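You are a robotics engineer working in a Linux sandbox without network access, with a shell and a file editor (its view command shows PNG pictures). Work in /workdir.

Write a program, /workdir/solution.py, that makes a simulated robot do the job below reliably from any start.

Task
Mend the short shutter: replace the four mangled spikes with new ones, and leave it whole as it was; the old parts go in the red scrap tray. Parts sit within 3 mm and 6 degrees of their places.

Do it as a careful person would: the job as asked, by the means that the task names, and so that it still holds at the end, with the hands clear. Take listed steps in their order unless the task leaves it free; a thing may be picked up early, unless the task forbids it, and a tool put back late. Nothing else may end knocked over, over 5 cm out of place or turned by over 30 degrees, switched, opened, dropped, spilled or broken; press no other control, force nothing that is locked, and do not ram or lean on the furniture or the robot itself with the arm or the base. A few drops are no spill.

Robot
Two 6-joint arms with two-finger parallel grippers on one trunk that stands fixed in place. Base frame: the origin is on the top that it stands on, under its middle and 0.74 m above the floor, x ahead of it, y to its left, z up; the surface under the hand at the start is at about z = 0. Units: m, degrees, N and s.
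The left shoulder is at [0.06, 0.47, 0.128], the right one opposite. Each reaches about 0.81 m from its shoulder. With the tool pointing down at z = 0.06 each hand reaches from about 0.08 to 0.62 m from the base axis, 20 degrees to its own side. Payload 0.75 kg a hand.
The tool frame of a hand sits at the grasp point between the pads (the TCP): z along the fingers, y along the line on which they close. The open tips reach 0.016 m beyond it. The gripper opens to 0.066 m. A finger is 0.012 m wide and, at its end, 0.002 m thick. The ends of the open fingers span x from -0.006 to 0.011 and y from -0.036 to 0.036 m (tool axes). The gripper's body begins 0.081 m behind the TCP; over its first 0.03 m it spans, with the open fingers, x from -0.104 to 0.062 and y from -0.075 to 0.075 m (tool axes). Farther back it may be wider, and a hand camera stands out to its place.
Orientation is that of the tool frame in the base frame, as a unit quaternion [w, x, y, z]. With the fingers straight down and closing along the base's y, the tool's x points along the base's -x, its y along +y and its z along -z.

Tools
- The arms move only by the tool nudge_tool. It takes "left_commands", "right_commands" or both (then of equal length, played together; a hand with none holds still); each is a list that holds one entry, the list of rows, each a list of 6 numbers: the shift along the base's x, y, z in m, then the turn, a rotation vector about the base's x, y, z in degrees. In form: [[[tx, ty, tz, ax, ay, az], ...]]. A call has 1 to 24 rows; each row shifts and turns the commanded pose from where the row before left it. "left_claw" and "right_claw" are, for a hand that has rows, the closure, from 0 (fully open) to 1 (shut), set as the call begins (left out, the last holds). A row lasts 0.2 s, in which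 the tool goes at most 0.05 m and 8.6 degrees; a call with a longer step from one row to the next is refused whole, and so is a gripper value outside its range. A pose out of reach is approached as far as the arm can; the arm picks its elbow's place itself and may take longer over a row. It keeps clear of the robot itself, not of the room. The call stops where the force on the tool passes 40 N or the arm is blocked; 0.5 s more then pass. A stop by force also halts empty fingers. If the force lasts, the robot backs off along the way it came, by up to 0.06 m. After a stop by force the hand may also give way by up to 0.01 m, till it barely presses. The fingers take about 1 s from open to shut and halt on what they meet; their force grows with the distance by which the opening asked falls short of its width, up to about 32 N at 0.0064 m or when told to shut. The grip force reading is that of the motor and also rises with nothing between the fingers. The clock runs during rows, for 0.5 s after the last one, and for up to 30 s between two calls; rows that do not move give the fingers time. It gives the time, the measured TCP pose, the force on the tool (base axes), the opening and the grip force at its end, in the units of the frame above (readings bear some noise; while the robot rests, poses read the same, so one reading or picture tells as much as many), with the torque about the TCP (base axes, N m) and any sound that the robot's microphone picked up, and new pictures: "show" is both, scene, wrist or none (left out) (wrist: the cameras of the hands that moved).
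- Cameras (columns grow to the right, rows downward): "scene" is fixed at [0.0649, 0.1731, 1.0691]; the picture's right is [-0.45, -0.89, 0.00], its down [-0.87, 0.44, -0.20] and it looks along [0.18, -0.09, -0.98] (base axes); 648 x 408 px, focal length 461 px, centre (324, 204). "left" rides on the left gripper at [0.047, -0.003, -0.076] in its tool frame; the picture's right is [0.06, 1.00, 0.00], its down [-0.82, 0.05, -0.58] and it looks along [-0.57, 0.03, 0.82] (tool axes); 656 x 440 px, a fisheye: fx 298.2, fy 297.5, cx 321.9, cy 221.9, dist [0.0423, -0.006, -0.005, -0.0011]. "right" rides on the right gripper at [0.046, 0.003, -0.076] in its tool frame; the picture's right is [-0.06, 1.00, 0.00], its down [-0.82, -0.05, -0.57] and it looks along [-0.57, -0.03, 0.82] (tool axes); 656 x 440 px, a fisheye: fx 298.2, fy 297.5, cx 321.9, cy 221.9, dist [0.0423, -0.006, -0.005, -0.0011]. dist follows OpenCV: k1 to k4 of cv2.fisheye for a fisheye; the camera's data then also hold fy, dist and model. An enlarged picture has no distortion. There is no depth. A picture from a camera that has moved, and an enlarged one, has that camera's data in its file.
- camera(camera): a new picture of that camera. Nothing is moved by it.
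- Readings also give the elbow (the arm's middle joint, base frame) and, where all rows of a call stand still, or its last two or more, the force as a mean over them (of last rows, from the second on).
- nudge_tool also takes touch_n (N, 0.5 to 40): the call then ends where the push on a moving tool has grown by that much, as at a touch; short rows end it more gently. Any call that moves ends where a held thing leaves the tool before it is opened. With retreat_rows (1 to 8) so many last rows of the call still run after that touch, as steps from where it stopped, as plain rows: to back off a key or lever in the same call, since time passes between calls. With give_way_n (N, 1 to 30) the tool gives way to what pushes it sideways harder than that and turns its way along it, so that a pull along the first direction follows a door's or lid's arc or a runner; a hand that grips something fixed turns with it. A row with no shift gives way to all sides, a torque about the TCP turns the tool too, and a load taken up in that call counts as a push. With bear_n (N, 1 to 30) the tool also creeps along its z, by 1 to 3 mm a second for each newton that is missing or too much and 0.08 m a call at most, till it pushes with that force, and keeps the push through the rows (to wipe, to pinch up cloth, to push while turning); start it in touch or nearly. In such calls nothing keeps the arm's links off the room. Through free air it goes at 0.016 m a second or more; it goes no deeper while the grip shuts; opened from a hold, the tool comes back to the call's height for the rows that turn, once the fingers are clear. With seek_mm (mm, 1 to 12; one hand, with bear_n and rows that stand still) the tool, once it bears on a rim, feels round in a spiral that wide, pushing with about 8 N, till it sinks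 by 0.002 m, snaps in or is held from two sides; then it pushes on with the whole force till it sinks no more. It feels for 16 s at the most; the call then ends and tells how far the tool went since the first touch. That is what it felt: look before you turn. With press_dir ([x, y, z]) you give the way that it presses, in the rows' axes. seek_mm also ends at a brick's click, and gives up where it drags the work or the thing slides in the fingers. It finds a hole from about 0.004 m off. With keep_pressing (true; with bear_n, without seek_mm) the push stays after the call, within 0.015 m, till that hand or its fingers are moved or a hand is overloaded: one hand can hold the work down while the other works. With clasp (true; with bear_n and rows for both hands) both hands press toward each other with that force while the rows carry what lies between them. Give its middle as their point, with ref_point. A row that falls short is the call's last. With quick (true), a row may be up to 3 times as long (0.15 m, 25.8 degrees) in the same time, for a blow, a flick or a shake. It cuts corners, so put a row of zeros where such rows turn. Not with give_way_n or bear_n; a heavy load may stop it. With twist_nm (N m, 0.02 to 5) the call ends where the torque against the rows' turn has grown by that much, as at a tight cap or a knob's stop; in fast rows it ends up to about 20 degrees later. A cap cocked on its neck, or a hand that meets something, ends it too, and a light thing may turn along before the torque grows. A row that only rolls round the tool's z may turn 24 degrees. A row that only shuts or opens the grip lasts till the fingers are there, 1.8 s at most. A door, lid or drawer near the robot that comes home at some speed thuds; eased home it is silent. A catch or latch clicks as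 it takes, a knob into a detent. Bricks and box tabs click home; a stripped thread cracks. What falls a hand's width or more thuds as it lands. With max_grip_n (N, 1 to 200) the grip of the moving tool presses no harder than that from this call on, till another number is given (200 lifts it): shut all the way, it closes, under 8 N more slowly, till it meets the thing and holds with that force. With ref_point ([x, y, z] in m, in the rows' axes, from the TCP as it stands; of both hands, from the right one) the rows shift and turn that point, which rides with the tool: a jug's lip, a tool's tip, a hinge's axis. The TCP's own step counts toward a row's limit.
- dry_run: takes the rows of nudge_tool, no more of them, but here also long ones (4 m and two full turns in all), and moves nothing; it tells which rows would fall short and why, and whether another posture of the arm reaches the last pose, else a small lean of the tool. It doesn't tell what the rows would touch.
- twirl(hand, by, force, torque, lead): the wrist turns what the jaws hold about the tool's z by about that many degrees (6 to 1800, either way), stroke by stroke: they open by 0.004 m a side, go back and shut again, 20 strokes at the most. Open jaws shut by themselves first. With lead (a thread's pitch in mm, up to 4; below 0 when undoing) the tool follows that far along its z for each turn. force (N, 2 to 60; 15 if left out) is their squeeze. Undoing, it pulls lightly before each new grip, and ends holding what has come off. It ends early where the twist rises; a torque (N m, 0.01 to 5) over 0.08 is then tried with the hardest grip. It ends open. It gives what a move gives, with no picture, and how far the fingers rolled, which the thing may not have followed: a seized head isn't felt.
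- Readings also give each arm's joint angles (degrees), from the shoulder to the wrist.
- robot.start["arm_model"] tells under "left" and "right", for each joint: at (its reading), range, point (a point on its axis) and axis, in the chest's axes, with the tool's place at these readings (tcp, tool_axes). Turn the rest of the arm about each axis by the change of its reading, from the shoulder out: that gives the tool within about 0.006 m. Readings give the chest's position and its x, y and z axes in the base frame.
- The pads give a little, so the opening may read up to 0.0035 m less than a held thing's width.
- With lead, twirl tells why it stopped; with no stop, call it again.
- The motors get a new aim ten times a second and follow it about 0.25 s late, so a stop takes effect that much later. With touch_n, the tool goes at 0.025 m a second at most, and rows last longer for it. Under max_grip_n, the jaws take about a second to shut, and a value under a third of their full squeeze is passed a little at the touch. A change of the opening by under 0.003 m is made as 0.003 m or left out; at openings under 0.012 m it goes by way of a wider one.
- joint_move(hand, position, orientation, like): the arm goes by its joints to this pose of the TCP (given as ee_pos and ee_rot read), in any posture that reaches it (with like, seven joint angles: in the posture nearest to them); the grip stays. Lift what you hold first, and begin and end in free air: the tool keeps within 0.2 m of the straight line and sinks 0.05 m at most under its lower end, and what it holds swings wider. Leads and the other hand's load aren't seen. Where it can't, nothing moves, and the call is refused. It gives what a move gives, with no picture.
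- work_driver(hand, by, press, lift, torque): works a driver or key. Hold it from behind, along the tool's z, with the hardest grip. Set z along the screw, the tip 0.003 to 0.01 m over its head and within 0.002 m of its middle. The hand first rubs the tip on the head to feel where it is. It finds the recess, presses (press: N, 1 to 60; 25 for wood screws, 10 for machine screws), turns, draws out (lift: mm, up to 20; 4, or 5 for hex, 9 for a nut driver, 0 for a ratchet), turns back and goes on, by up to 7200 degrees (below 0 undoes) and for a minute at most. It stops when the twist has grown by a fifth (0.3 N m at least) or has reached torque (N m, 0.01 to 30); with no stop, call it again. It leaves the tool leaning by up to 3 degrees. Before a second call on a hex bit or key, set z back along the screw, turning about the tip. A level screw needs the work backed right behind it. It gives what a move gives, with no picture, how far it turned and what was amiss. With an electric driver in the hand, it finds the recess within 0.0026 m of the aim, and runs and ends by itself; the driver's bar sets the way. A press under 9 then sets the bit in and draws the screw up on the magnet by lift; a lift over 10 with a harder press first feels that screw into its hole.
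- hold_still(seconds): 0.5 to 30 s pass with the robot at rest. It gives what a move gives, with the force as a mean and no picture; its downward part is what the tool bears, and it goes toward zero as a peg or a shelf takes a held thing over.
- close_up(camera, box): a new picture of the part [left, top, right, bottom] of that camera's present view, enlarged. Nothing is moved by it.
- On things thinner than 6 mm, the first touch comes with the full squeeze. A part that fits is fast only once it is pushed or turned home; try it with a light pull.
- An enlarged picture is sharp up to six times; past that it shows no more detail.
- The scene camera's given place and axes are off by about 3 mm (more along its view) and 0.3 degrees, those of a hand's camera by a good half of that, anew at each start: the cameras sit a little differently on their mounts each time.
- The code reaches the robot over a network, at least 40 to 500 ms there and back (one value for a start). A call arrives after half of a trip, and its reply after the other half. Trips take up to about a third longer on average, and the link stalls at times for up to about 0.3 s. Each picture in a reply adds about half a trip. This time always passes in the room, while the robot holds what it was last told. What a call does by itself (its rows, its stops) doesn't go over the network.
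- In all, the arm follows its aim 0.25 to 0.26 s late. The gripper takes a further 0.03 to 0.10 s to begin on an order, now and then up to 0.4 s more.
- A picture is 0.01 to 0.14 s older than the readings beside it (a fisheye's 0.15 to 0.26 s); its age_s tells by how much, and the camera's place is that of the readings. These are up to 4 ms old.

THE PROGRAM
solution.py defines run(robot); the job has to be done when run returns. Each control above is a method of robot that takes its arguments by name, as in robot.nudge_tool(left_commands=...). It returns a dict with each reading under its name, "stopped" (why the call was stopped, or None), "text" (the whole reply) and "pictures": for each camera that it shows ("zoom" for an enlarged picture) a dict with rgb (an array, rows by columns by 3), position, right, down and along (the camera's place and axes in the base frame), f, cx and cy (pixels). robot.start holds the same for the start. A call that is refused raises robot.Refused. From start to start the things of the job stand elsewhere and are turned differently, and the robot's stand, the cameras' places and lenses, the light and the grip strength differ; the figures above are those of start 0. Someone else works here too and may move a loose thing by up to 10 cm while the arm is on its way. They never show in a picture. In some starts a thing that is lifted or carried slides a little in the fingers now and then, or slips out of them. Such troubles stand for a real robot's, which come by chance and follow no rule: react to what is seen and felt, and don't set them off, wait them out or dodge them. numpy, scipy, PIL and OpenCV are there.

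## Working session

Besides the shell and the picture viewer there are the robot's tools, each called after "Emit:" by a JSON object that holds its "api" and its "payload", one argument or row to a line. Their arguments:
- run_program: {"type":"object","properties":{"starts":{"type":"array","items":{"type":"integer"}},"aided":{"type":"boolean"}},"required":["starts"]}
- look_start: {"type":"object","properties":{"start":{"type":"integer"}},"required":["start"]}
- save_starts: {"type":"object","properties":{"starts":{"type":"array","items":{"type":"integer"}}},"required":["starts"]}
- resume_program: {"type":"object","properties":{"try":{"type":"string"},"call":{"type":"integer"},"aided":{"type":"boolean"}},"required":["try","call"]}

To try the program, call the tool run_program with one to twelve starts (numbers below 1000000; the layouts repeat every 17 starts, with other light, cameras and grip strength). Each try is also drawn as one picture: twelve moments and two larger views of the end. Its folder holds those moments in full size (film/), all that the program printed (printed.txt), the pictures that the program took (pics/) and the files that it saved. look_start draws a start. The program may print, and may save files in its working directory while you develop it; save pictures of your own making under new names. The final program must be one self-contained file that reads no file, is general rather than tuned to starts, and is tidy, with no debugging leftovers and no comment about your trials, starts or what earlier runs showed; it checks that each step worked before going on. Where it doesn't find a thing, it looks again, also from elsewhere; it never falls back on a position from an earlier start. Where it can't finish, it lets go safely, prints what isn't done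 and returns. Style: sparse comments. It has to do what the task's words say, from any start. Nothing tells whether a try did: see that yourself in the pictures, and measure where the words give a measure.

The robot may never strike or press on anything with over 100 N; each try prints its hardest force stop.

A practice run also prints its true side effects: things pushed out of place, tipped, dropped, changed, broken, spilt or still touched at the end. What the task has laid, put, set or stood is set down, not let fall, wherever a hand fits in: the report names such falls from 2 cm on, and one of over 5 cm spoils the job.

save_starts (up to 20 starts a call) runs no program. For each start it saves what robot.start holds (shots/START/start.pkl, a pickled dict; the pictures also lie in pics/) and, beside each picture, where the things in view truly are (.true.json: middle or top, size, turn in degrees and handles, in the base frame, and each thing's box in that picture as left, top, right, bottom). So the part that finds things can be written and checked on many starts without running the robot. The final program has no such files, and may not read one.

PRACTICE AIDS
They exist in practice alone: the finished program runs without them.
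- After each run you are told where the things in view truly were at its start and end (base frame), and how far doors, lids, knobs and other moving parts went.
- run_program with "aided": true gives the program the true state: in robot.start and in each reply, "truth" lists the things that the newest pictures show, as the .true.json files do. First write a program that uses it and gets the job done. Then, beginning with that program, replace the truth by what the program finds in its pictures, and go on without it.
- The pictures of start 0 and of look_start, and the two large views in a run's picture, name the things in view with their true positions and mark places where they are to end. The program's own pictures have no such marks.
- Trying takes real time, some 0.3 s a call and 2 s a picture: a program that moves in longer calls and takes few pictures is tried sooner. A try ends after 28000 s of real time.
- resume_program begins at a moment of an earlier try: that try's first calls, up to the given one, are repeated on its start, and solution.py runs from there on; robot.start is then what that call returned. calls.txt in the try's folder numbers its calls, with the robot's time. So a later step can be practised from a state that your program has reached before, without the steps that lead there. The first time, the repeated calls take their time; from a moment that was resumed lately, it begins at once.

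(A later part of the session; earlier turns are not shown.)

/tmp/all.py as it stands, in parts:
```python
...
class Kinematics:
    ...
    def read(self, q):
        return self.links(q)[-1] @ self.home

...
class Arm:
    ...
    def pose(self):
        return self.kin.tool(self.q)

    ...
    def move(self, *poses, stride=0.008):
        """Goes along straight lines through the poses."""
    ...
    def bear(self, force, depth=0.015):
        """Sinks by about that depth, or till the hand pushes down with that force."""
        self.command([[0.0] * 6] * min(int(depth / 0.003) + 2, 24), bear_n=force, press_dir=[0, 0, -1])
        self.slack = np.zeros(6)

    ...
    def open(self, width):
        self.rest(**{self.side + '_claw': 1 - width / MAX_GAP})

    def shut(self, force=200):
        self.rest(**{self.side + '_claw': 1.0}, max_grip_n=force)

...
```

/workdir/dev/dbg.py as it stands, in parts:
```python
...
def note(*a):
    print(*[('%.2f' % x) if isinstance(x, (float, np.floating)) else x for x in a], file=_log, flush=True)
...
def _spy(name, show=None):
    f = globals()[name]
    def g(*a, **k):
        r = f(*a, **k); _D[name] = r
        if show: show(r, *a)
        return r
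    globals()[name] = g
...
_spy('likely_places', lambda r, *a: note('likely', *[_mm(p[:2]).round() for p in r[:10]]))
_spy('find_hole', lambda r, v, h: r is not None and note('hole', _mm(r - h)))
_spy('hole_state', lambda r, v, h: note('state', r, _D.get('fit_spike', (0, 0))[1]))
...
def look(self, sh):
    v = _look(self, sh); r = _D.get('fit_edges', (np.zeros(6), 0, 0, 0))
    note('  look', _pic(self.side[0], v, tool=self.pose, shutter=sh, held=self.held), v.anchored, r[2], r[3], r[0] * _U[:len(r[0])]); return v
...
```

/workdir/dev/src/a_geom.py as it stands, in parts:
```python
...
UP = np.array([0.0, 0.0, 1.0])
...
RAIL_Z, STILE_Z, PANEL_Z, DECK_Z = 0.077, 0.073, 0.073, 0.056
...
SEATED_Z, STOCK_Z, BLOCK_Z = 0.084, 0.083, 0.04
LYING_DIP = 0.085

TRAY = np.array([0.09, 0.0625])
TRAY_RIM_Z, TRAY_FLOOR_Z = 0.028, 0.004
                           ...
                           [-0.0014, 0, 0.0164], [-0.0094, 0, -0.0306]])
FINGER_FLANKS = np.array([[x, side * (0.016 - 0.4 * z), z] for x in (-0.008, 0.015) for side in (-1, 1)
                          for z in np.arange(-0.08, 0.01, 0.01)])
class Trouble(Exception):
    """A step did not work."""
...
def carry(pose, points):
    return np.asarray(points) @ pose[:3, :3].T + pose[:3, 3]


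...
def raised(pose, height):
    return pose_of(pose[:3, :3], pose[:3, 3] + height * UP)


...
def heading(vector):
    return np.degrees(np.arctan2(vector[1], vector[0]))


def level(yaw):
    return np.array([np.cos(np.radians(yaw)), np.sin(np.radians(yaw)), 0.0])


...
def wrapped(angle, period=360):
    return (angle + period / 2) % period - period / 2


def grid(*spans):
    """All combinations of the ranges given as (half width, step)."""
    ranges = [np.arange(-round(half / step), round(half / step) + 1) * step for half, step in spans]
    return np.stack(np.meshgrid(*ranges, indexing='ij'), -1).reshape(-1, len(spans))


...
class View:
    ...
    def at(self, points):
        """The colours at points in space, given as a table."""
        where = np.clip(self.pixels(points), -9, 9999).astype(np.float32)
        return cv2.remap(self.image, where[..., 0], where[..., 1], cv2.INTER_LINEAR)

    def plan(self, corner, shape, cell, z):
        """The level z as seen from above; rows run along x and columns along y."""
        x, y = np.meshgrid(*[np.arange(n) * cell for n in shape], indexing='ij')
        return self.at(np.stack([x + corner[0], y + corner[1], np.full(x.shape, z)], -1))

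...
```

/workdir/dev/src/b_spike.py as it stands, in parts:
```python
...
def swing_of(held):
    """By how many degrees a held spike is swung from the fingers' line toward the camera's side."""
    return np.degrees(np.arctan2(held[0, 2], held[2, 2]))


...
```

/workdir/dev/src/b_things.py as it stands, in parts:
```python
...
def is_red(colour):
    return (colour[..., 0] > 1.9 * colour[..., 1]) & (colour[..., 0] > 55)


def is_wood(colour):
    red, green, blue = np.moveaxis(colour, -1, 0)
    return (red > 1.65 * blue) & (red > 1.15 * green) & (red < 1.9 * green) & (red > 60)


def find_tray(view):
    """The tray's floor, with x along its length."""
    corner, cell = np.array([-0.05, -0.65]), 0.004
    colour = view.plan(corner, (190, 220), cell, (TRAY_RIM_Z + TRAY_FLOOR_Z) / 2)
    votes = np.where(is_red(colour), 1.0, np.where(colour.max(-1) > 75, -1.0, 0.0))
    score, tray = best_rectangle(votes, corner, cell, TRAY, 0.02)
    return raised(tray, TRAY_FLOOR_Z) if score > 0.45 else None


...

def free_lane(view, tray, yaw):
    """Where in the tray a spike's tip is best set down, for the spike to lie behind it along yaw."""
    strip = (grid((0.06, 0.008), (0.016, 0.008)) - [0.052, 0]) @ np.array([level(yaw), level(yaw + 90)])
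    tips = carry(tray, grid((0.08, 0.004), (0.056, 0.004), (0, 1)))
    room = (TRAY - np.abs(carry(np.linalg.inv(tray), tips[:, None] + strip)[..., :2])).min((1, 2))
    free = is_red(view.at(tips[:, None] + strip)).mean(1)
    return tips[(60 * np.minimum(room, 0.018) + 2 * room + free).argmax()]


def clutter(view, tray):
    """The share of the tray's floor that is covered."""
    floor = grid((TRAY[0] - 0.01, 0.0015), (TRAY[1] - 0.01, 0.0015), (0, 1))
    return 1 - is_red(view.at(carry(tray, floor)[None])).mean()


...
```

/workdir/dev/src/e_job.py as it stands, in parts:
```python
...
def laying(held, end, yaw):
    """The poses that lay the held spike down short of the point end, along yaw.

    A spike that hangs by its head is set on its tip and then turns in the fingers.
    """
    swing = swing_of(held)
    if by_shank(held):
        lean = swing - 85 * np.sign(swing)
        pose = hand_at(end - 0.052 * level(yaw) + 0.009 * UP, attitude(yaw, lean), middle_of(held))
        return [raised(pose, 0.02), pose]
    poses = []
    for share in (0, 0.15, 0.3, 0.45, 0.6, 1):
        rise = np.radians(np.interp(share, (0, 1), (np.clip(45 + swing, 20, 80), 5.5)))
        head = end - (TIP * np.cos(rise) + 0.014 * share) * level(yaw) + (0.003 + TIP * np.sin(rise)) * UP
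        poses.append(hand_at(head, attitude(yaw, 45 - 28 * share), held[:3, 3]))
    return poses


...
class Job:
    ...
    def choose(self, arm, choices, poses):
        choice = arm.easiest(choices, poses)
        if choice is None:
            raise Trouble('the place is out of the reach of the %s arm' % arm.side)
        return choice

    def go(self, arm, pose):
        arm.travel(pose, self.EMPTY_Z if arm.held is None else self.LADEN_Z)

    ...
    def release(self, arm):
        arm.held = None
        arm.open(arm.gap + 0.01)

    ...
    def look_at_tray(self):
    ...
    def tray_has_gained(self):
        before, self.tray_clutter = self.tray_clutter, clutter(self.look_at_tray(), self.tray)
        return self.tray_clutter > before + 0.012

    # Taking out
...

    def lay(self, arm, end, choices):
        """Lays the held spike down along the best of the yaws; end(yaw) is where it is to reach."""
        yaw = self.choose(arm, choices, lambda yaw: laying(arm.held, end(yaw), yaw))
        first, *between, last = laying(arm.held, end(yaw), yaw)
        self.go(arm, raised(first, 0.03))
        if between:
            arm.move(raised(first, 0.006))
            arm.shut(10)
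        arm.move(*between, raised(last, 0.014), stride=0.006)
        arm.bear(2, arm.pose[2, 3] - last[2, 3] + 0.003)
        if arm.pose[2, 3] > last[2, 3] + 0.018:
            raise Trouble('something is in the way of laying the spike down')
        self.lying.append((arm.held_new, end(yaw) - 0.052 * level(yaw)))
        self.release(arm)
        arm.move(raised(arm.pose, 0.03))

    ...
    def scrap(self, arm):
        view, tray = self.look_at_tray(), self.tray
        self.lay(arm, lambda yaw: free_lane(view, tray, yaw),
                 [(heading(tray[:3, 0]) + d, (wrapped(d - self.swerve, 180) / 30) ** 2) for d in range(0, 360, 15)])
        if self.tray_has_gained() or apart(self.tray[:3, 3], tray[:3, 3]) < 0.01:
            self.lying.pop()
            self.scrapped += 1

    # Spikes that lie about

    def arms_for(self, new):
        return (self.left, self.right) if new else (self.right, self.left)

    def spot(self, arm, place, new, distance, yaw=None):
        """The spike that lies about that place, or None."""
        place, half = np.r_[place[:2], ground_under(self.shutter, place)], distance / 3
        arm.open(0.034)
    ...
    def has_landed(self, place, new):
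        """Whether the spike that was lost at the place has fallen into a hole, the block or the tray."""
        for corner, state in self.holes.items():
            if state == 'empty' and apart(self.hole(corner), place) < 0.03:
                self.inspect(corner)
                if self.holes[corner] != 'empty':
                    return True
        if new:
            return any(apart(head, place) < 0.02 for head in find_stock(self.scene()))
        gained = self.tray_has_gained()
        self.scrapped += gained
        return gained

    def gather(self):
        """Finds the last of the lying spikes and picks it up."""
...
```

Emit:
{"api": "run_program", "payload": {
  "starts": [65,66,67],
  "aided": true
}}

```text
start 65: the program ran to its end; ended at 646 s after 317 calls; force stops 0; side effects: none; picture: runs/026_start65/film.png
truly, at the start (base frame, m): short shutter middle [0.348, 0.15, 0.067], turned -90.0 degrees; blue spike middle [0.397, 0.415, 0.045], turned -78.0 degrees; blue spike middle [0.446, 0.425, 0.045], turned -78.0 degrees; blue spike middle [0.497, 0.435, 0.045], turned -78.0 degrees; blue spike middle [0.55, 0.446, 0.045], turned -78.0 degrees; mangled spike middle [0.258, 0.29, 0.046], turned -90.0 degrees; mangled spike middle [0.438, 0.29, 0.046], turned -90.0 degrees; mangled spike middle [0.258, 0.01, 0.046], turned -90.0 degrees; mangled spike middle [0.438, 0.01, 0.046], turned -90.0 degrees; spike tray top [0.364, -0.181, 0.004], turned -95.0 degrees; paint tank middle [0.328, -0.595, 0.071], turned -90.0 degrees; thumb nut middle [0.288, -0.46, 0.008], turned -90.0 degrees; tank cover middle [0.433, -0.375, 0.02], turned -90.0 degrees; thumb nut middle [0.288, -0.402, 0.008], turned -90.0 degrees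; thumb nut middle [0.288, -0.344, 0.008], turned -90.0 degrees; thumb nut middle [0.288, -0.286, 0.008], turned -90.0 degrees
truly, at the end (base frame, m): short shutter middle [0.348, 0.151, 0.067], turned -90.0 degrees; blue spike middle [0.438, 0.29, 0.046], turned -99.0 degrees; blue spike middle [0.258, 0.29, 0.046], turned -118.0 degrees; blue spike middle [0.438, 0.01, 0.046], turned -150.0 degrees; blue spike middle [0.258, 0.01, 0.046], turned -146.0 degrees; mangled spike middle [0.361, -0.159, 0.011], turned 99.0 degrees; mangled spike middle [0.351, -0.198, 0.011], turned 80.0 degrees; mangled spike middle [0.355, -0.181, 0.011], turned -107.0 degrees; mangled spike middle [0.264, -0.159, 0.029], turned -75.0 degrees; spike tray top [0.358, -0.18, 0.004], turned -95.0 degrees; paint tank middle [0.328, -0.595, 0.071], turned -90.0 degrees; thumb nut middle [0.288, -0.46, 0.008], turned -90.0 degrees; thumb nut middle [0.288, -0.402, 0.008], turned -90.0 degrees; flat brown box inner wall middle [0.303, 0.596, 0.002], turned to -0.0 degrees (shut 90.0, open 0.0); flat brown box wall top middle [0.303, 0.625, 0.002], turned to -0.0 degrees (shut 90.0, open 0.0); thumb nut middle [0.288, -0.344, 0.008], turned -90.0 degrees
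truly, parts that move: flat brown box inner wall turns from 90 (shut) to 0 (open) degrees: -0 at the start, -0 to -0 on the way, -0 at the end; flat brown box wall top turns from 90 (shut) to 0 (open) degrees: -0 at the start, -0 to -0 on the way, -0 at the end; flat brown box front wall turns from 90 (shut) to 0 (open) degrees: -0 at the start, -0 to -0 on the way, -0 at the end; flat brown box left front ear turns from 90 (shut) to 0 (open) degrees: -0 at the start, -0 to -0 on the way, -0 at the end; flat brown box right front ear turns from 90 (shut) to 0 (open) degrees: -0 at the start, -0 to -0 on the way, -0 at the end

start 66: the program ran to its end; ended at 555 s after 318 calls; force stops 0; side effects: none; picture: runs/026_start66/film.png
truly, at the start (base frame, m): short shutter middle [0.348, 0.1, 0.067], turned -90.0 degrees; blue spike middle [0.243, 0.442, 0.045], turned -114.0 degrees; blue spike middle [0.289, 0.422, 0.045], turned -114.0 degrees; blue spike middle [0.336, 0.401, 0.045], turned -114.0 degrees; blue spike middle [0.386, 0.378, 0.045], turned -114.0 degrees; mangled spike middle [0.258, 0.24, 0.046], turned -90.0 degrees; mangled spike middle [0.438, 0.24, 0.046], turned -90.0 degrees; mangled spike middle [0.258, -0.04, 0.046], turned -90.0 degrees; mangled spike middle [0.438, -0.04, 0.046], turned -90.0 degrees; spike tray top [0.416, -0.238, 0.004], turned -84.0 degrees; tank cover middle [0.433, -0.425, 0.02], turned -90.0 degrees; thumb nut middle [0.288, -0.452, 0.008], turned -90.0 degrees; thumb nut middle [0.288, -0.51, 0.008], turned -90.0 degrees; thumb nut middle [0.288, -0.394, 0.008], turned -90.0 degrees; paint tank middle [0.328, -0.645, 0.071], turned -90.0 degrees; thumb nut middle [0.288, -0.336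, 0.008], turned -90.0 degrees
truly, at the end (base frame, m): short shutter middle [0.347, 0.1, 0.067], turned -90.0 degrees; blue spike middle [0.438, 0.24, 0.046], turned -180.0 degrees; blue spike middle [0.258, 0.24, 0.046], turned -92.0 degrees; blue spike middle [0.438, -0.04, 0.046], turned -100.0 degrees; blue spike middle [0.258, -0.04, 0.046], turned -130.0 degrees; mangled spike middle [0.42, -0.262, 0.011], turned 111.0 degrees; mangled spike middle [0.41, -0.228, 0.011], turned 96.0 degrees; mangled spike middle [0.408, -0.252, 0.011], turned 85.0 degrees; mangled spike middle [0.316, -0.265, 0.028], turned -64.0 degrees; spike tray top [0.411, -0.238, 0.004], turned -85.0 degrees; paint tank middle [0.328, -0.645, 0.071], turned -90.0 degrees; thumb nut middle [0.288, -0.51, 0.008], turned -90.0 degrees; thumb nut middle [0.288, -0.452, 0.008], turned -90.0 degrees; drilled block middle [0.318, 0.41, 0.02], turned -113.0 degrees; flat brown box inner wall middle [0.303, 0.546, 0.002], turned to -0.0 degrees (shut 90.0, open 0.0); flat brown box wall top middle [0.303, 0.575, 0.002], turned to -0.0 degrees (shut 90.0, open 0.0)
truly, parts that move: flat brown box inner wall turns from 90 (shut) to 0 (open) degrees: -0 at the start, -0 to -0 on the way, -0 at the end; flat brown box wall top turns from 90 (shut) to 0 (open) degrees: -0 at the start, -0 to -0 on the way, -0 at the end; flat brown box front wall turns from 90 (shut) to 0 (open) degrees: -0 at the start, -0 to -0 on the way, -0 at the end; flat brown box left front ear turns from 90 (shut) to 0 (open) degrees: -0 at the start, -0 to -0 on the way, -0 at the end; flat brown box right front ear turns from 90 (shut) to 0 (open) degrees: -0 at the start, -0 to -0 on the way, -0 at the end

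start 67: the program ran to its end; ended at 608 s after 349 calls; force stops 0; side effects: none; picture: runs/026_start67/film.png
truly, at the start (base frame, m): short shutter middle [0.348, 0.0, 0.067], turned -90.0 degrees; blue spike middle [0.188, 0.319, 0.045], turned -108.0 degrees; blue spike middle [0.235, 0.304, 0.045], turned -108.0 degrees; blue spike middle [0.285, 0.289, 0.045], turned -108.0 degrees; blue spike middle [0.337, 0.272, 0.045], turned -108.0 degrees; mangled spike middle [0.258, 0.14, 0.046], turned -90.0 degrees; mangled spike middle [0.438, 0.14, 0.046], turned -90.0 degrees; mangled spike middle [0.258, -0.14, 0.046], turned -90.0 degrees; mangled spike middle [0.438, -0.14, 0.046], turned -90.0 degrees; spike tray top [0.254, -0.31, 0.004], turned -104.0 degrees; drilled block middle [0.261, 0.296, 0.02], turned -108.0 degrees; flat brown box inner wall middle [0.303, 0.446, 0.002], turned to -0.0 degrees (shut 90.0, open 0.0); flat brown box wall top middle [0.303, 0.475, 0.002], turned to -0.0 degrees (shut 90.0, open 0.0); flat brown box right front ear middle [0.416, 0.506, 0.002], turned to -0.0 degrees (shut 90.0, open 0.0); flat brown box front wall middle [0.303, 0.505, 0.002], turned to -0.0 degrees (shut 90.0, open 0.0); leaflet middle [0.639, 0.11, 0.133], turned -87.0 degrees
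truly, at the end (base frame, m): short shutter middle [0.348, 0.0, 0.067], turned -90.0 degrees; blue spike middle [0.438, 0.14, 0.046], turned -49.0 degrees; blue spike middle [0.258, 0.14, 0.046], turned -78.0 degrees; blue spike middle [0.258, -0.14, 0.046], turned -166.0 degrees; blue spike middle [0.438, -0.14, 0.046], turned 73.0 degrees; mangled spike middle [0.241, -0.338, 0.011], turned -111.0 degrees; mangled spike middle [0.256, -0.288, 0.011], turned 85.0 degrees; mangled spike middle [0.337, -0.298, 0.027], turned -47.0 degrees; mangled spike middle [0.246, -0.318, 0.011], turned -108.0 degrees; spike tray top [0.255, -0.31, 0.004], turned -103.0 degrees; thumb nut middle [0.288, -0.494, 0.008], turned -90.0 degrees; thumb nut middle [0.288, -0.552, 0.008], turned -90.0 degrees; thumb nut middle [0.288, -0.436, 0.008], turned -90.0 degrees; thumb nut middle [0.288, -0.61, 0.008], turned -90.0 degrees; flat brown box front wall middle [0.303, 0.505, 0.002], turned to -0.0 degrees (shut 90.0, open 0.0); flat brown box wall top middle [0.303, 0.475, 0.002], turned to -0.0 degrees (shut 90.0, open 0.0)
truly, parts that move: flat brown box inner wall turns from 90 (shut) to 0 (open) degrees: -0 at the start, -0 to -0 on the way, -0 at the end; flat brown box wall top turns from 90 (shut) to 0 (open) degrees: -0 at the start, -0 to -0 on the way, -0 at the end; flat brown box right front ear turns from 90 (shut) to 0 (open) degrees: -0 at the start, -0 to -0 on the way, -0 at the end; flat brown box front wall turns from 90 (shut) to 0 (open) degrees: -0 at the start, -0 to -0 on the way, -0 at the end; flat brown box left front ear turns from 90 (shut) to 0 (open) degrees: -0 at the start, -0 to -0 on the way, -0 at the end
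```

```bash
cd /workdir/dev; for d in ../runs/018* ../runs/025* ../runs/026*; do echo -n "${d:8} "; grep '^clutter' $d/log.txt | cut -d' ' -f2 | tr '\n' ' '; echo; done
python3 - <<'EOF'
def edit(p,*pairs):
    s=open(p).read()
    for a,b in pairs:
        assert s.count(a)==1,(p,a,s.count(a)); s=s.replace(a,b)
    open(p,'w').write(s)
edit('src/b_things.py',('''    colour = view.plan(corner, (190, 220), cell, (TRAY_RIM_Z + TRAY_FLOOR_Z) / 2)
    votes = np.where(is_red(colour), 1.0, np.where(colour.max(-1) > 75, -1.0, 0.0))
''','''    votes = red_votes(view.plan(corner, (190, 220), cell, (TRAY_RIM_Z + TRAY_FLOOR_Z) / 2))
'''),('''def is_wood(''','''def red_votes(colour):
    """1 for red, -1 for any other colour, 0 for the robot's black and the unseen."""
    return np.where(is_red(colour), 1.0, np.where(colour.max(-1) > 75, -1.0, 0.0))


def is_wood('''),('''def free_lane(view, tray, yaw):
    """Where in the tray a spike's tip is best set down, for the spike to lie behind it along yaw."""
    strip = (grid((0.06, 0.008), (0.016, 0.008)) - [0.052, 0]) @ np.array([level(yaw), level(yaw + 90)])
    tips = carry(tray, grid((0.08, 0.004), (0.056, 0.004), (0, 1)))
    room = (TRAY - np.abs(carry(np.linalg.inv(tray), tips[:, None] + strip)[..., :2])).min((1, 2))
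    free = is_red(view.at(tips[:, None] + strip)).mean(1)
    return tips[(60 * np.minimum(room, 0.018) + 2 * room + free).argmax()]
''','''def lane(yaw):
    """The ground that it takes to lay a spike down along yaw, from the lane's far end."""
    return (grid((0.06, 0.008), (0.016, 0.008)) - [LANE / 2, 0]) @ np.array([level(yaw), level(yaw + 90)])


def free_lane(view, tray, yaw):
    """The far end of the best lane along yaw in the tray."""
    ends = carry(tray, grid((0.08, 0.004), (0.056, 0.004), (0, 1)))
    lanes = ends[:, None] + lane(yaw)
    room = (TRAY - np.abs(carry(np.linalg.inv(tray), lanes)[..., :2])).min((1, 2))
    free = is_red(view.at(lanes)).mean(1)
    return ends[(60 * np.minimum(room, 0.018) + 2 * room + free).argmax()]
'''))
edit('src/a_geom.py',('LYING_DIP = 0.085\n','LYING_DIP, LANE = 0.085, 0.104\n'),
 ('FINGER_FLANKS = np.array(','FINGER_FLANKS = np.array('))
s=open('src/e_job.py').read()
a=s.index('    def lay(self'); b=s.index('    # Spikes that lie about')
s=s[:a]+'''    def hover(self, arm, end, yaws):
        """Brings the held spike over the best lane, of which end(yaw) is the far end; gives both."""
        yaw = self.choose(arm, yaws, lambda yaw: laying(arm.held, end(yaw), yaw))
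        self.go(arm, raised(laying(arm.held, end(yaw), yaw)[0], 0.03))
        return end(yaw), yaw

    def lay(self, arm, end, yaw):
        first, *between, last = laying(arm.held, end, yaw)
        if between:
            arm.move(raised(first, 0.006))
            arm.shut(10)
        arm.move(*between, raised(last, 0.014), stride=0.006)
        arm.bear(2, arm.pose[2, 3] - last[2, 3] + 0.003)
        if arm.pose[2, 3] > last[2, 3] + 0.018:
            raise Trouble('something is in the way of laying the spike down')
        self.lying.append((arm.held_new, end - LANE / 2 * level(yaw)))
        self.release(arm)
        arm.move(raised(arm.pose, 0.03))

    def lay_on_panel(self, arm):
        """Lays the held spike where both hands reach it, its tip to the right."""
        middle = carry(self.shutter, [0, np.clip(0.02 - self.shutter[1, 3], -0.05, 0.05), PANEL_Z])
        best = heading(-self.shutter[:3, 1]) + 180 * (swing_of(arm.held) > 75)
        yaws = [(best + d, (d / 45) ** 2) for d in range(-180, 180, 15)]
        self.lay(arm, *self.hover(arm, lambda yaw: middle + LANE / 2 * level(yaw), yaws))

    def scrap(self, arm):
        view, tray = self.look_at_tray(), self.tray
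        yaws = [(heading(tray[:3, 0]) + d, (wrapped(d - self.swerve, 180) / 30) ** 2) for d in range(0, 360, 15)]
        end, yaw = self.hover(arm, lambda yaw: free_lane(view, tray, yaw), yaws)
        if off_tray(arm.look(None), end, yaw) > 0.3:
            raise Trouble('the red tray is no longer under the hand')
        self.lay(arm, end, yaw)
        if self.tray_has_gained():
            self.lying.pop()

'''+s[b:]
open('src/e_job.py','w').write(s)
edit('src/e_job.py',('''        before, self.tray_clutter = self.tray_clutter, clutter(self.look_at_tray(), self.tray)
        return self.tray_clutter > before + 0.012
''','''        """Whether one more spike lies in the tray; it is then counted."""
        covered = clutter(self.look_at_tray(), self.tray)
        gained = covered > self.tray_clutter + 0.008
        if gained:
            self.scrapped, self.tray_clutter = self.scrapped + 1, covered
        return gained
'''),('''        gained = self.tray_has_gained()
        self.scrapped += gained
        return gained

    def gather''','''        return self.tray_has_gained()

    def gather'''),('end - 0.052 * level(yaw) + 0.009 * UP','end - LANE / 2 * level(yaw) + 0.009 * UP'))
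edit('src/b_things.py',('''def clutter(''','''def off_tray(view, end, yaw):
    """The share of the lane, as far as it shows, that is not red."""
    votes = red_votes(view.at([end + lane(yaw)]))
    return (votes < 0).sum() / max(np.abs(votes).sum(), 20)


def clutter('''))
edit('dbg.py',("_spy('find_hole'","_spy('off_tray', lambda r, v, e, y: note('offtray %.2f' % r, np.abs(red_votes(v.at([e + lane(y)]))).sum()))\n_spy('find_hole'"))
EOF
sh build.sh; python3 -c "
import random; random.seed(5); o=[]
for l in range(17): o.append(random.randrange(1000,58000)*17+l)
print(o)"
```

```text
018_start1100 0.038 0.071 0.123 0.178 
018_start1101 0.042 0.090 0.140 0.173 
018_start1102 0.039 0.083 
018_start1103 0.041 0.070 0.113 0.167 
018_start1104 0.056 0.166 0.191 0.268 
018_start1105 0.044 0.087 0.146 0.179 
025_start60 0.040 0.083 0.137 0.193 
025_start63 0.046 0.076 0.087 0.135 0.120 0.128 0.135 
025_start64 0.065 0.101 
026_start65 0.035 0.054 0.050 0.079 0.124 
026_start66 0.049 0.082 0.093 0.108 0.152 
026_start67 0.028 0.057 0.059 0.099 0.141 
[710974, 301581, 843423, 416435, 902925, 786238, 954539, 841320, 743435, 607521, 49310, 953252, 535767, 881514, 294471, 740042, 74782]
```

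```bash
cd /workdir; ls; ls dev dev/src; cat dev/build.sh; wc -l dev/src/*.py solution.py
```

```text
dev
pics
runs
shots
solution.py
start0
dev:
base.py
brief.sh
build.sh
cam.py
dbg.py
dbg_v3.py
exp1.py
exp2.py
exp3.py
exp4.py
exp5.py
fing.py
fing2.py
fit0.pkl
fit0.py
fit1.pkl
fit1.py
fit2.py
fr.py
inject.py
inject2.py
kin.py
lib.py
mont.py
rect0.py
src
src_v0
src_v1
src_v2
src_v3
src_v4
st.py
st2.py
summ.sh
t_cal.py
t_col.py
t_find.py
t_fr.py
t_fr2.py
t_h3.py
t_held.py
t_held2.py
t_k.py
t_leaf.py
t_ly0.py
t_ly1.py
t_ly2.py
t_ly3.py
t_ly4.py
t_mount.py
t_mount2.py
t_plan.py
t_sp.py
t_spots.py
t_state.py
t_state2.py

dev/src:
a_geom.py
b_shutter.py
b_spike.py
b_things.py
c_calib.py
d_arm.py
e_job.py
cd /workdir/dev; cat src/*.py dbg.py $1 > ../solution.py; python3 -c "import ast;ast.parse(open('../solution.py').read())"
   227 dev/src/a_geom.py
   150 dev/src/b_shutter.py
   151 dev/src/b_spike.py
   128 dev/src/b_things.py
   111 dev/src/c_calib.py
   199 dev/src/d_arm.py
   603 dev/src/e_job.py
  1646 solution.py
  3215 total
```

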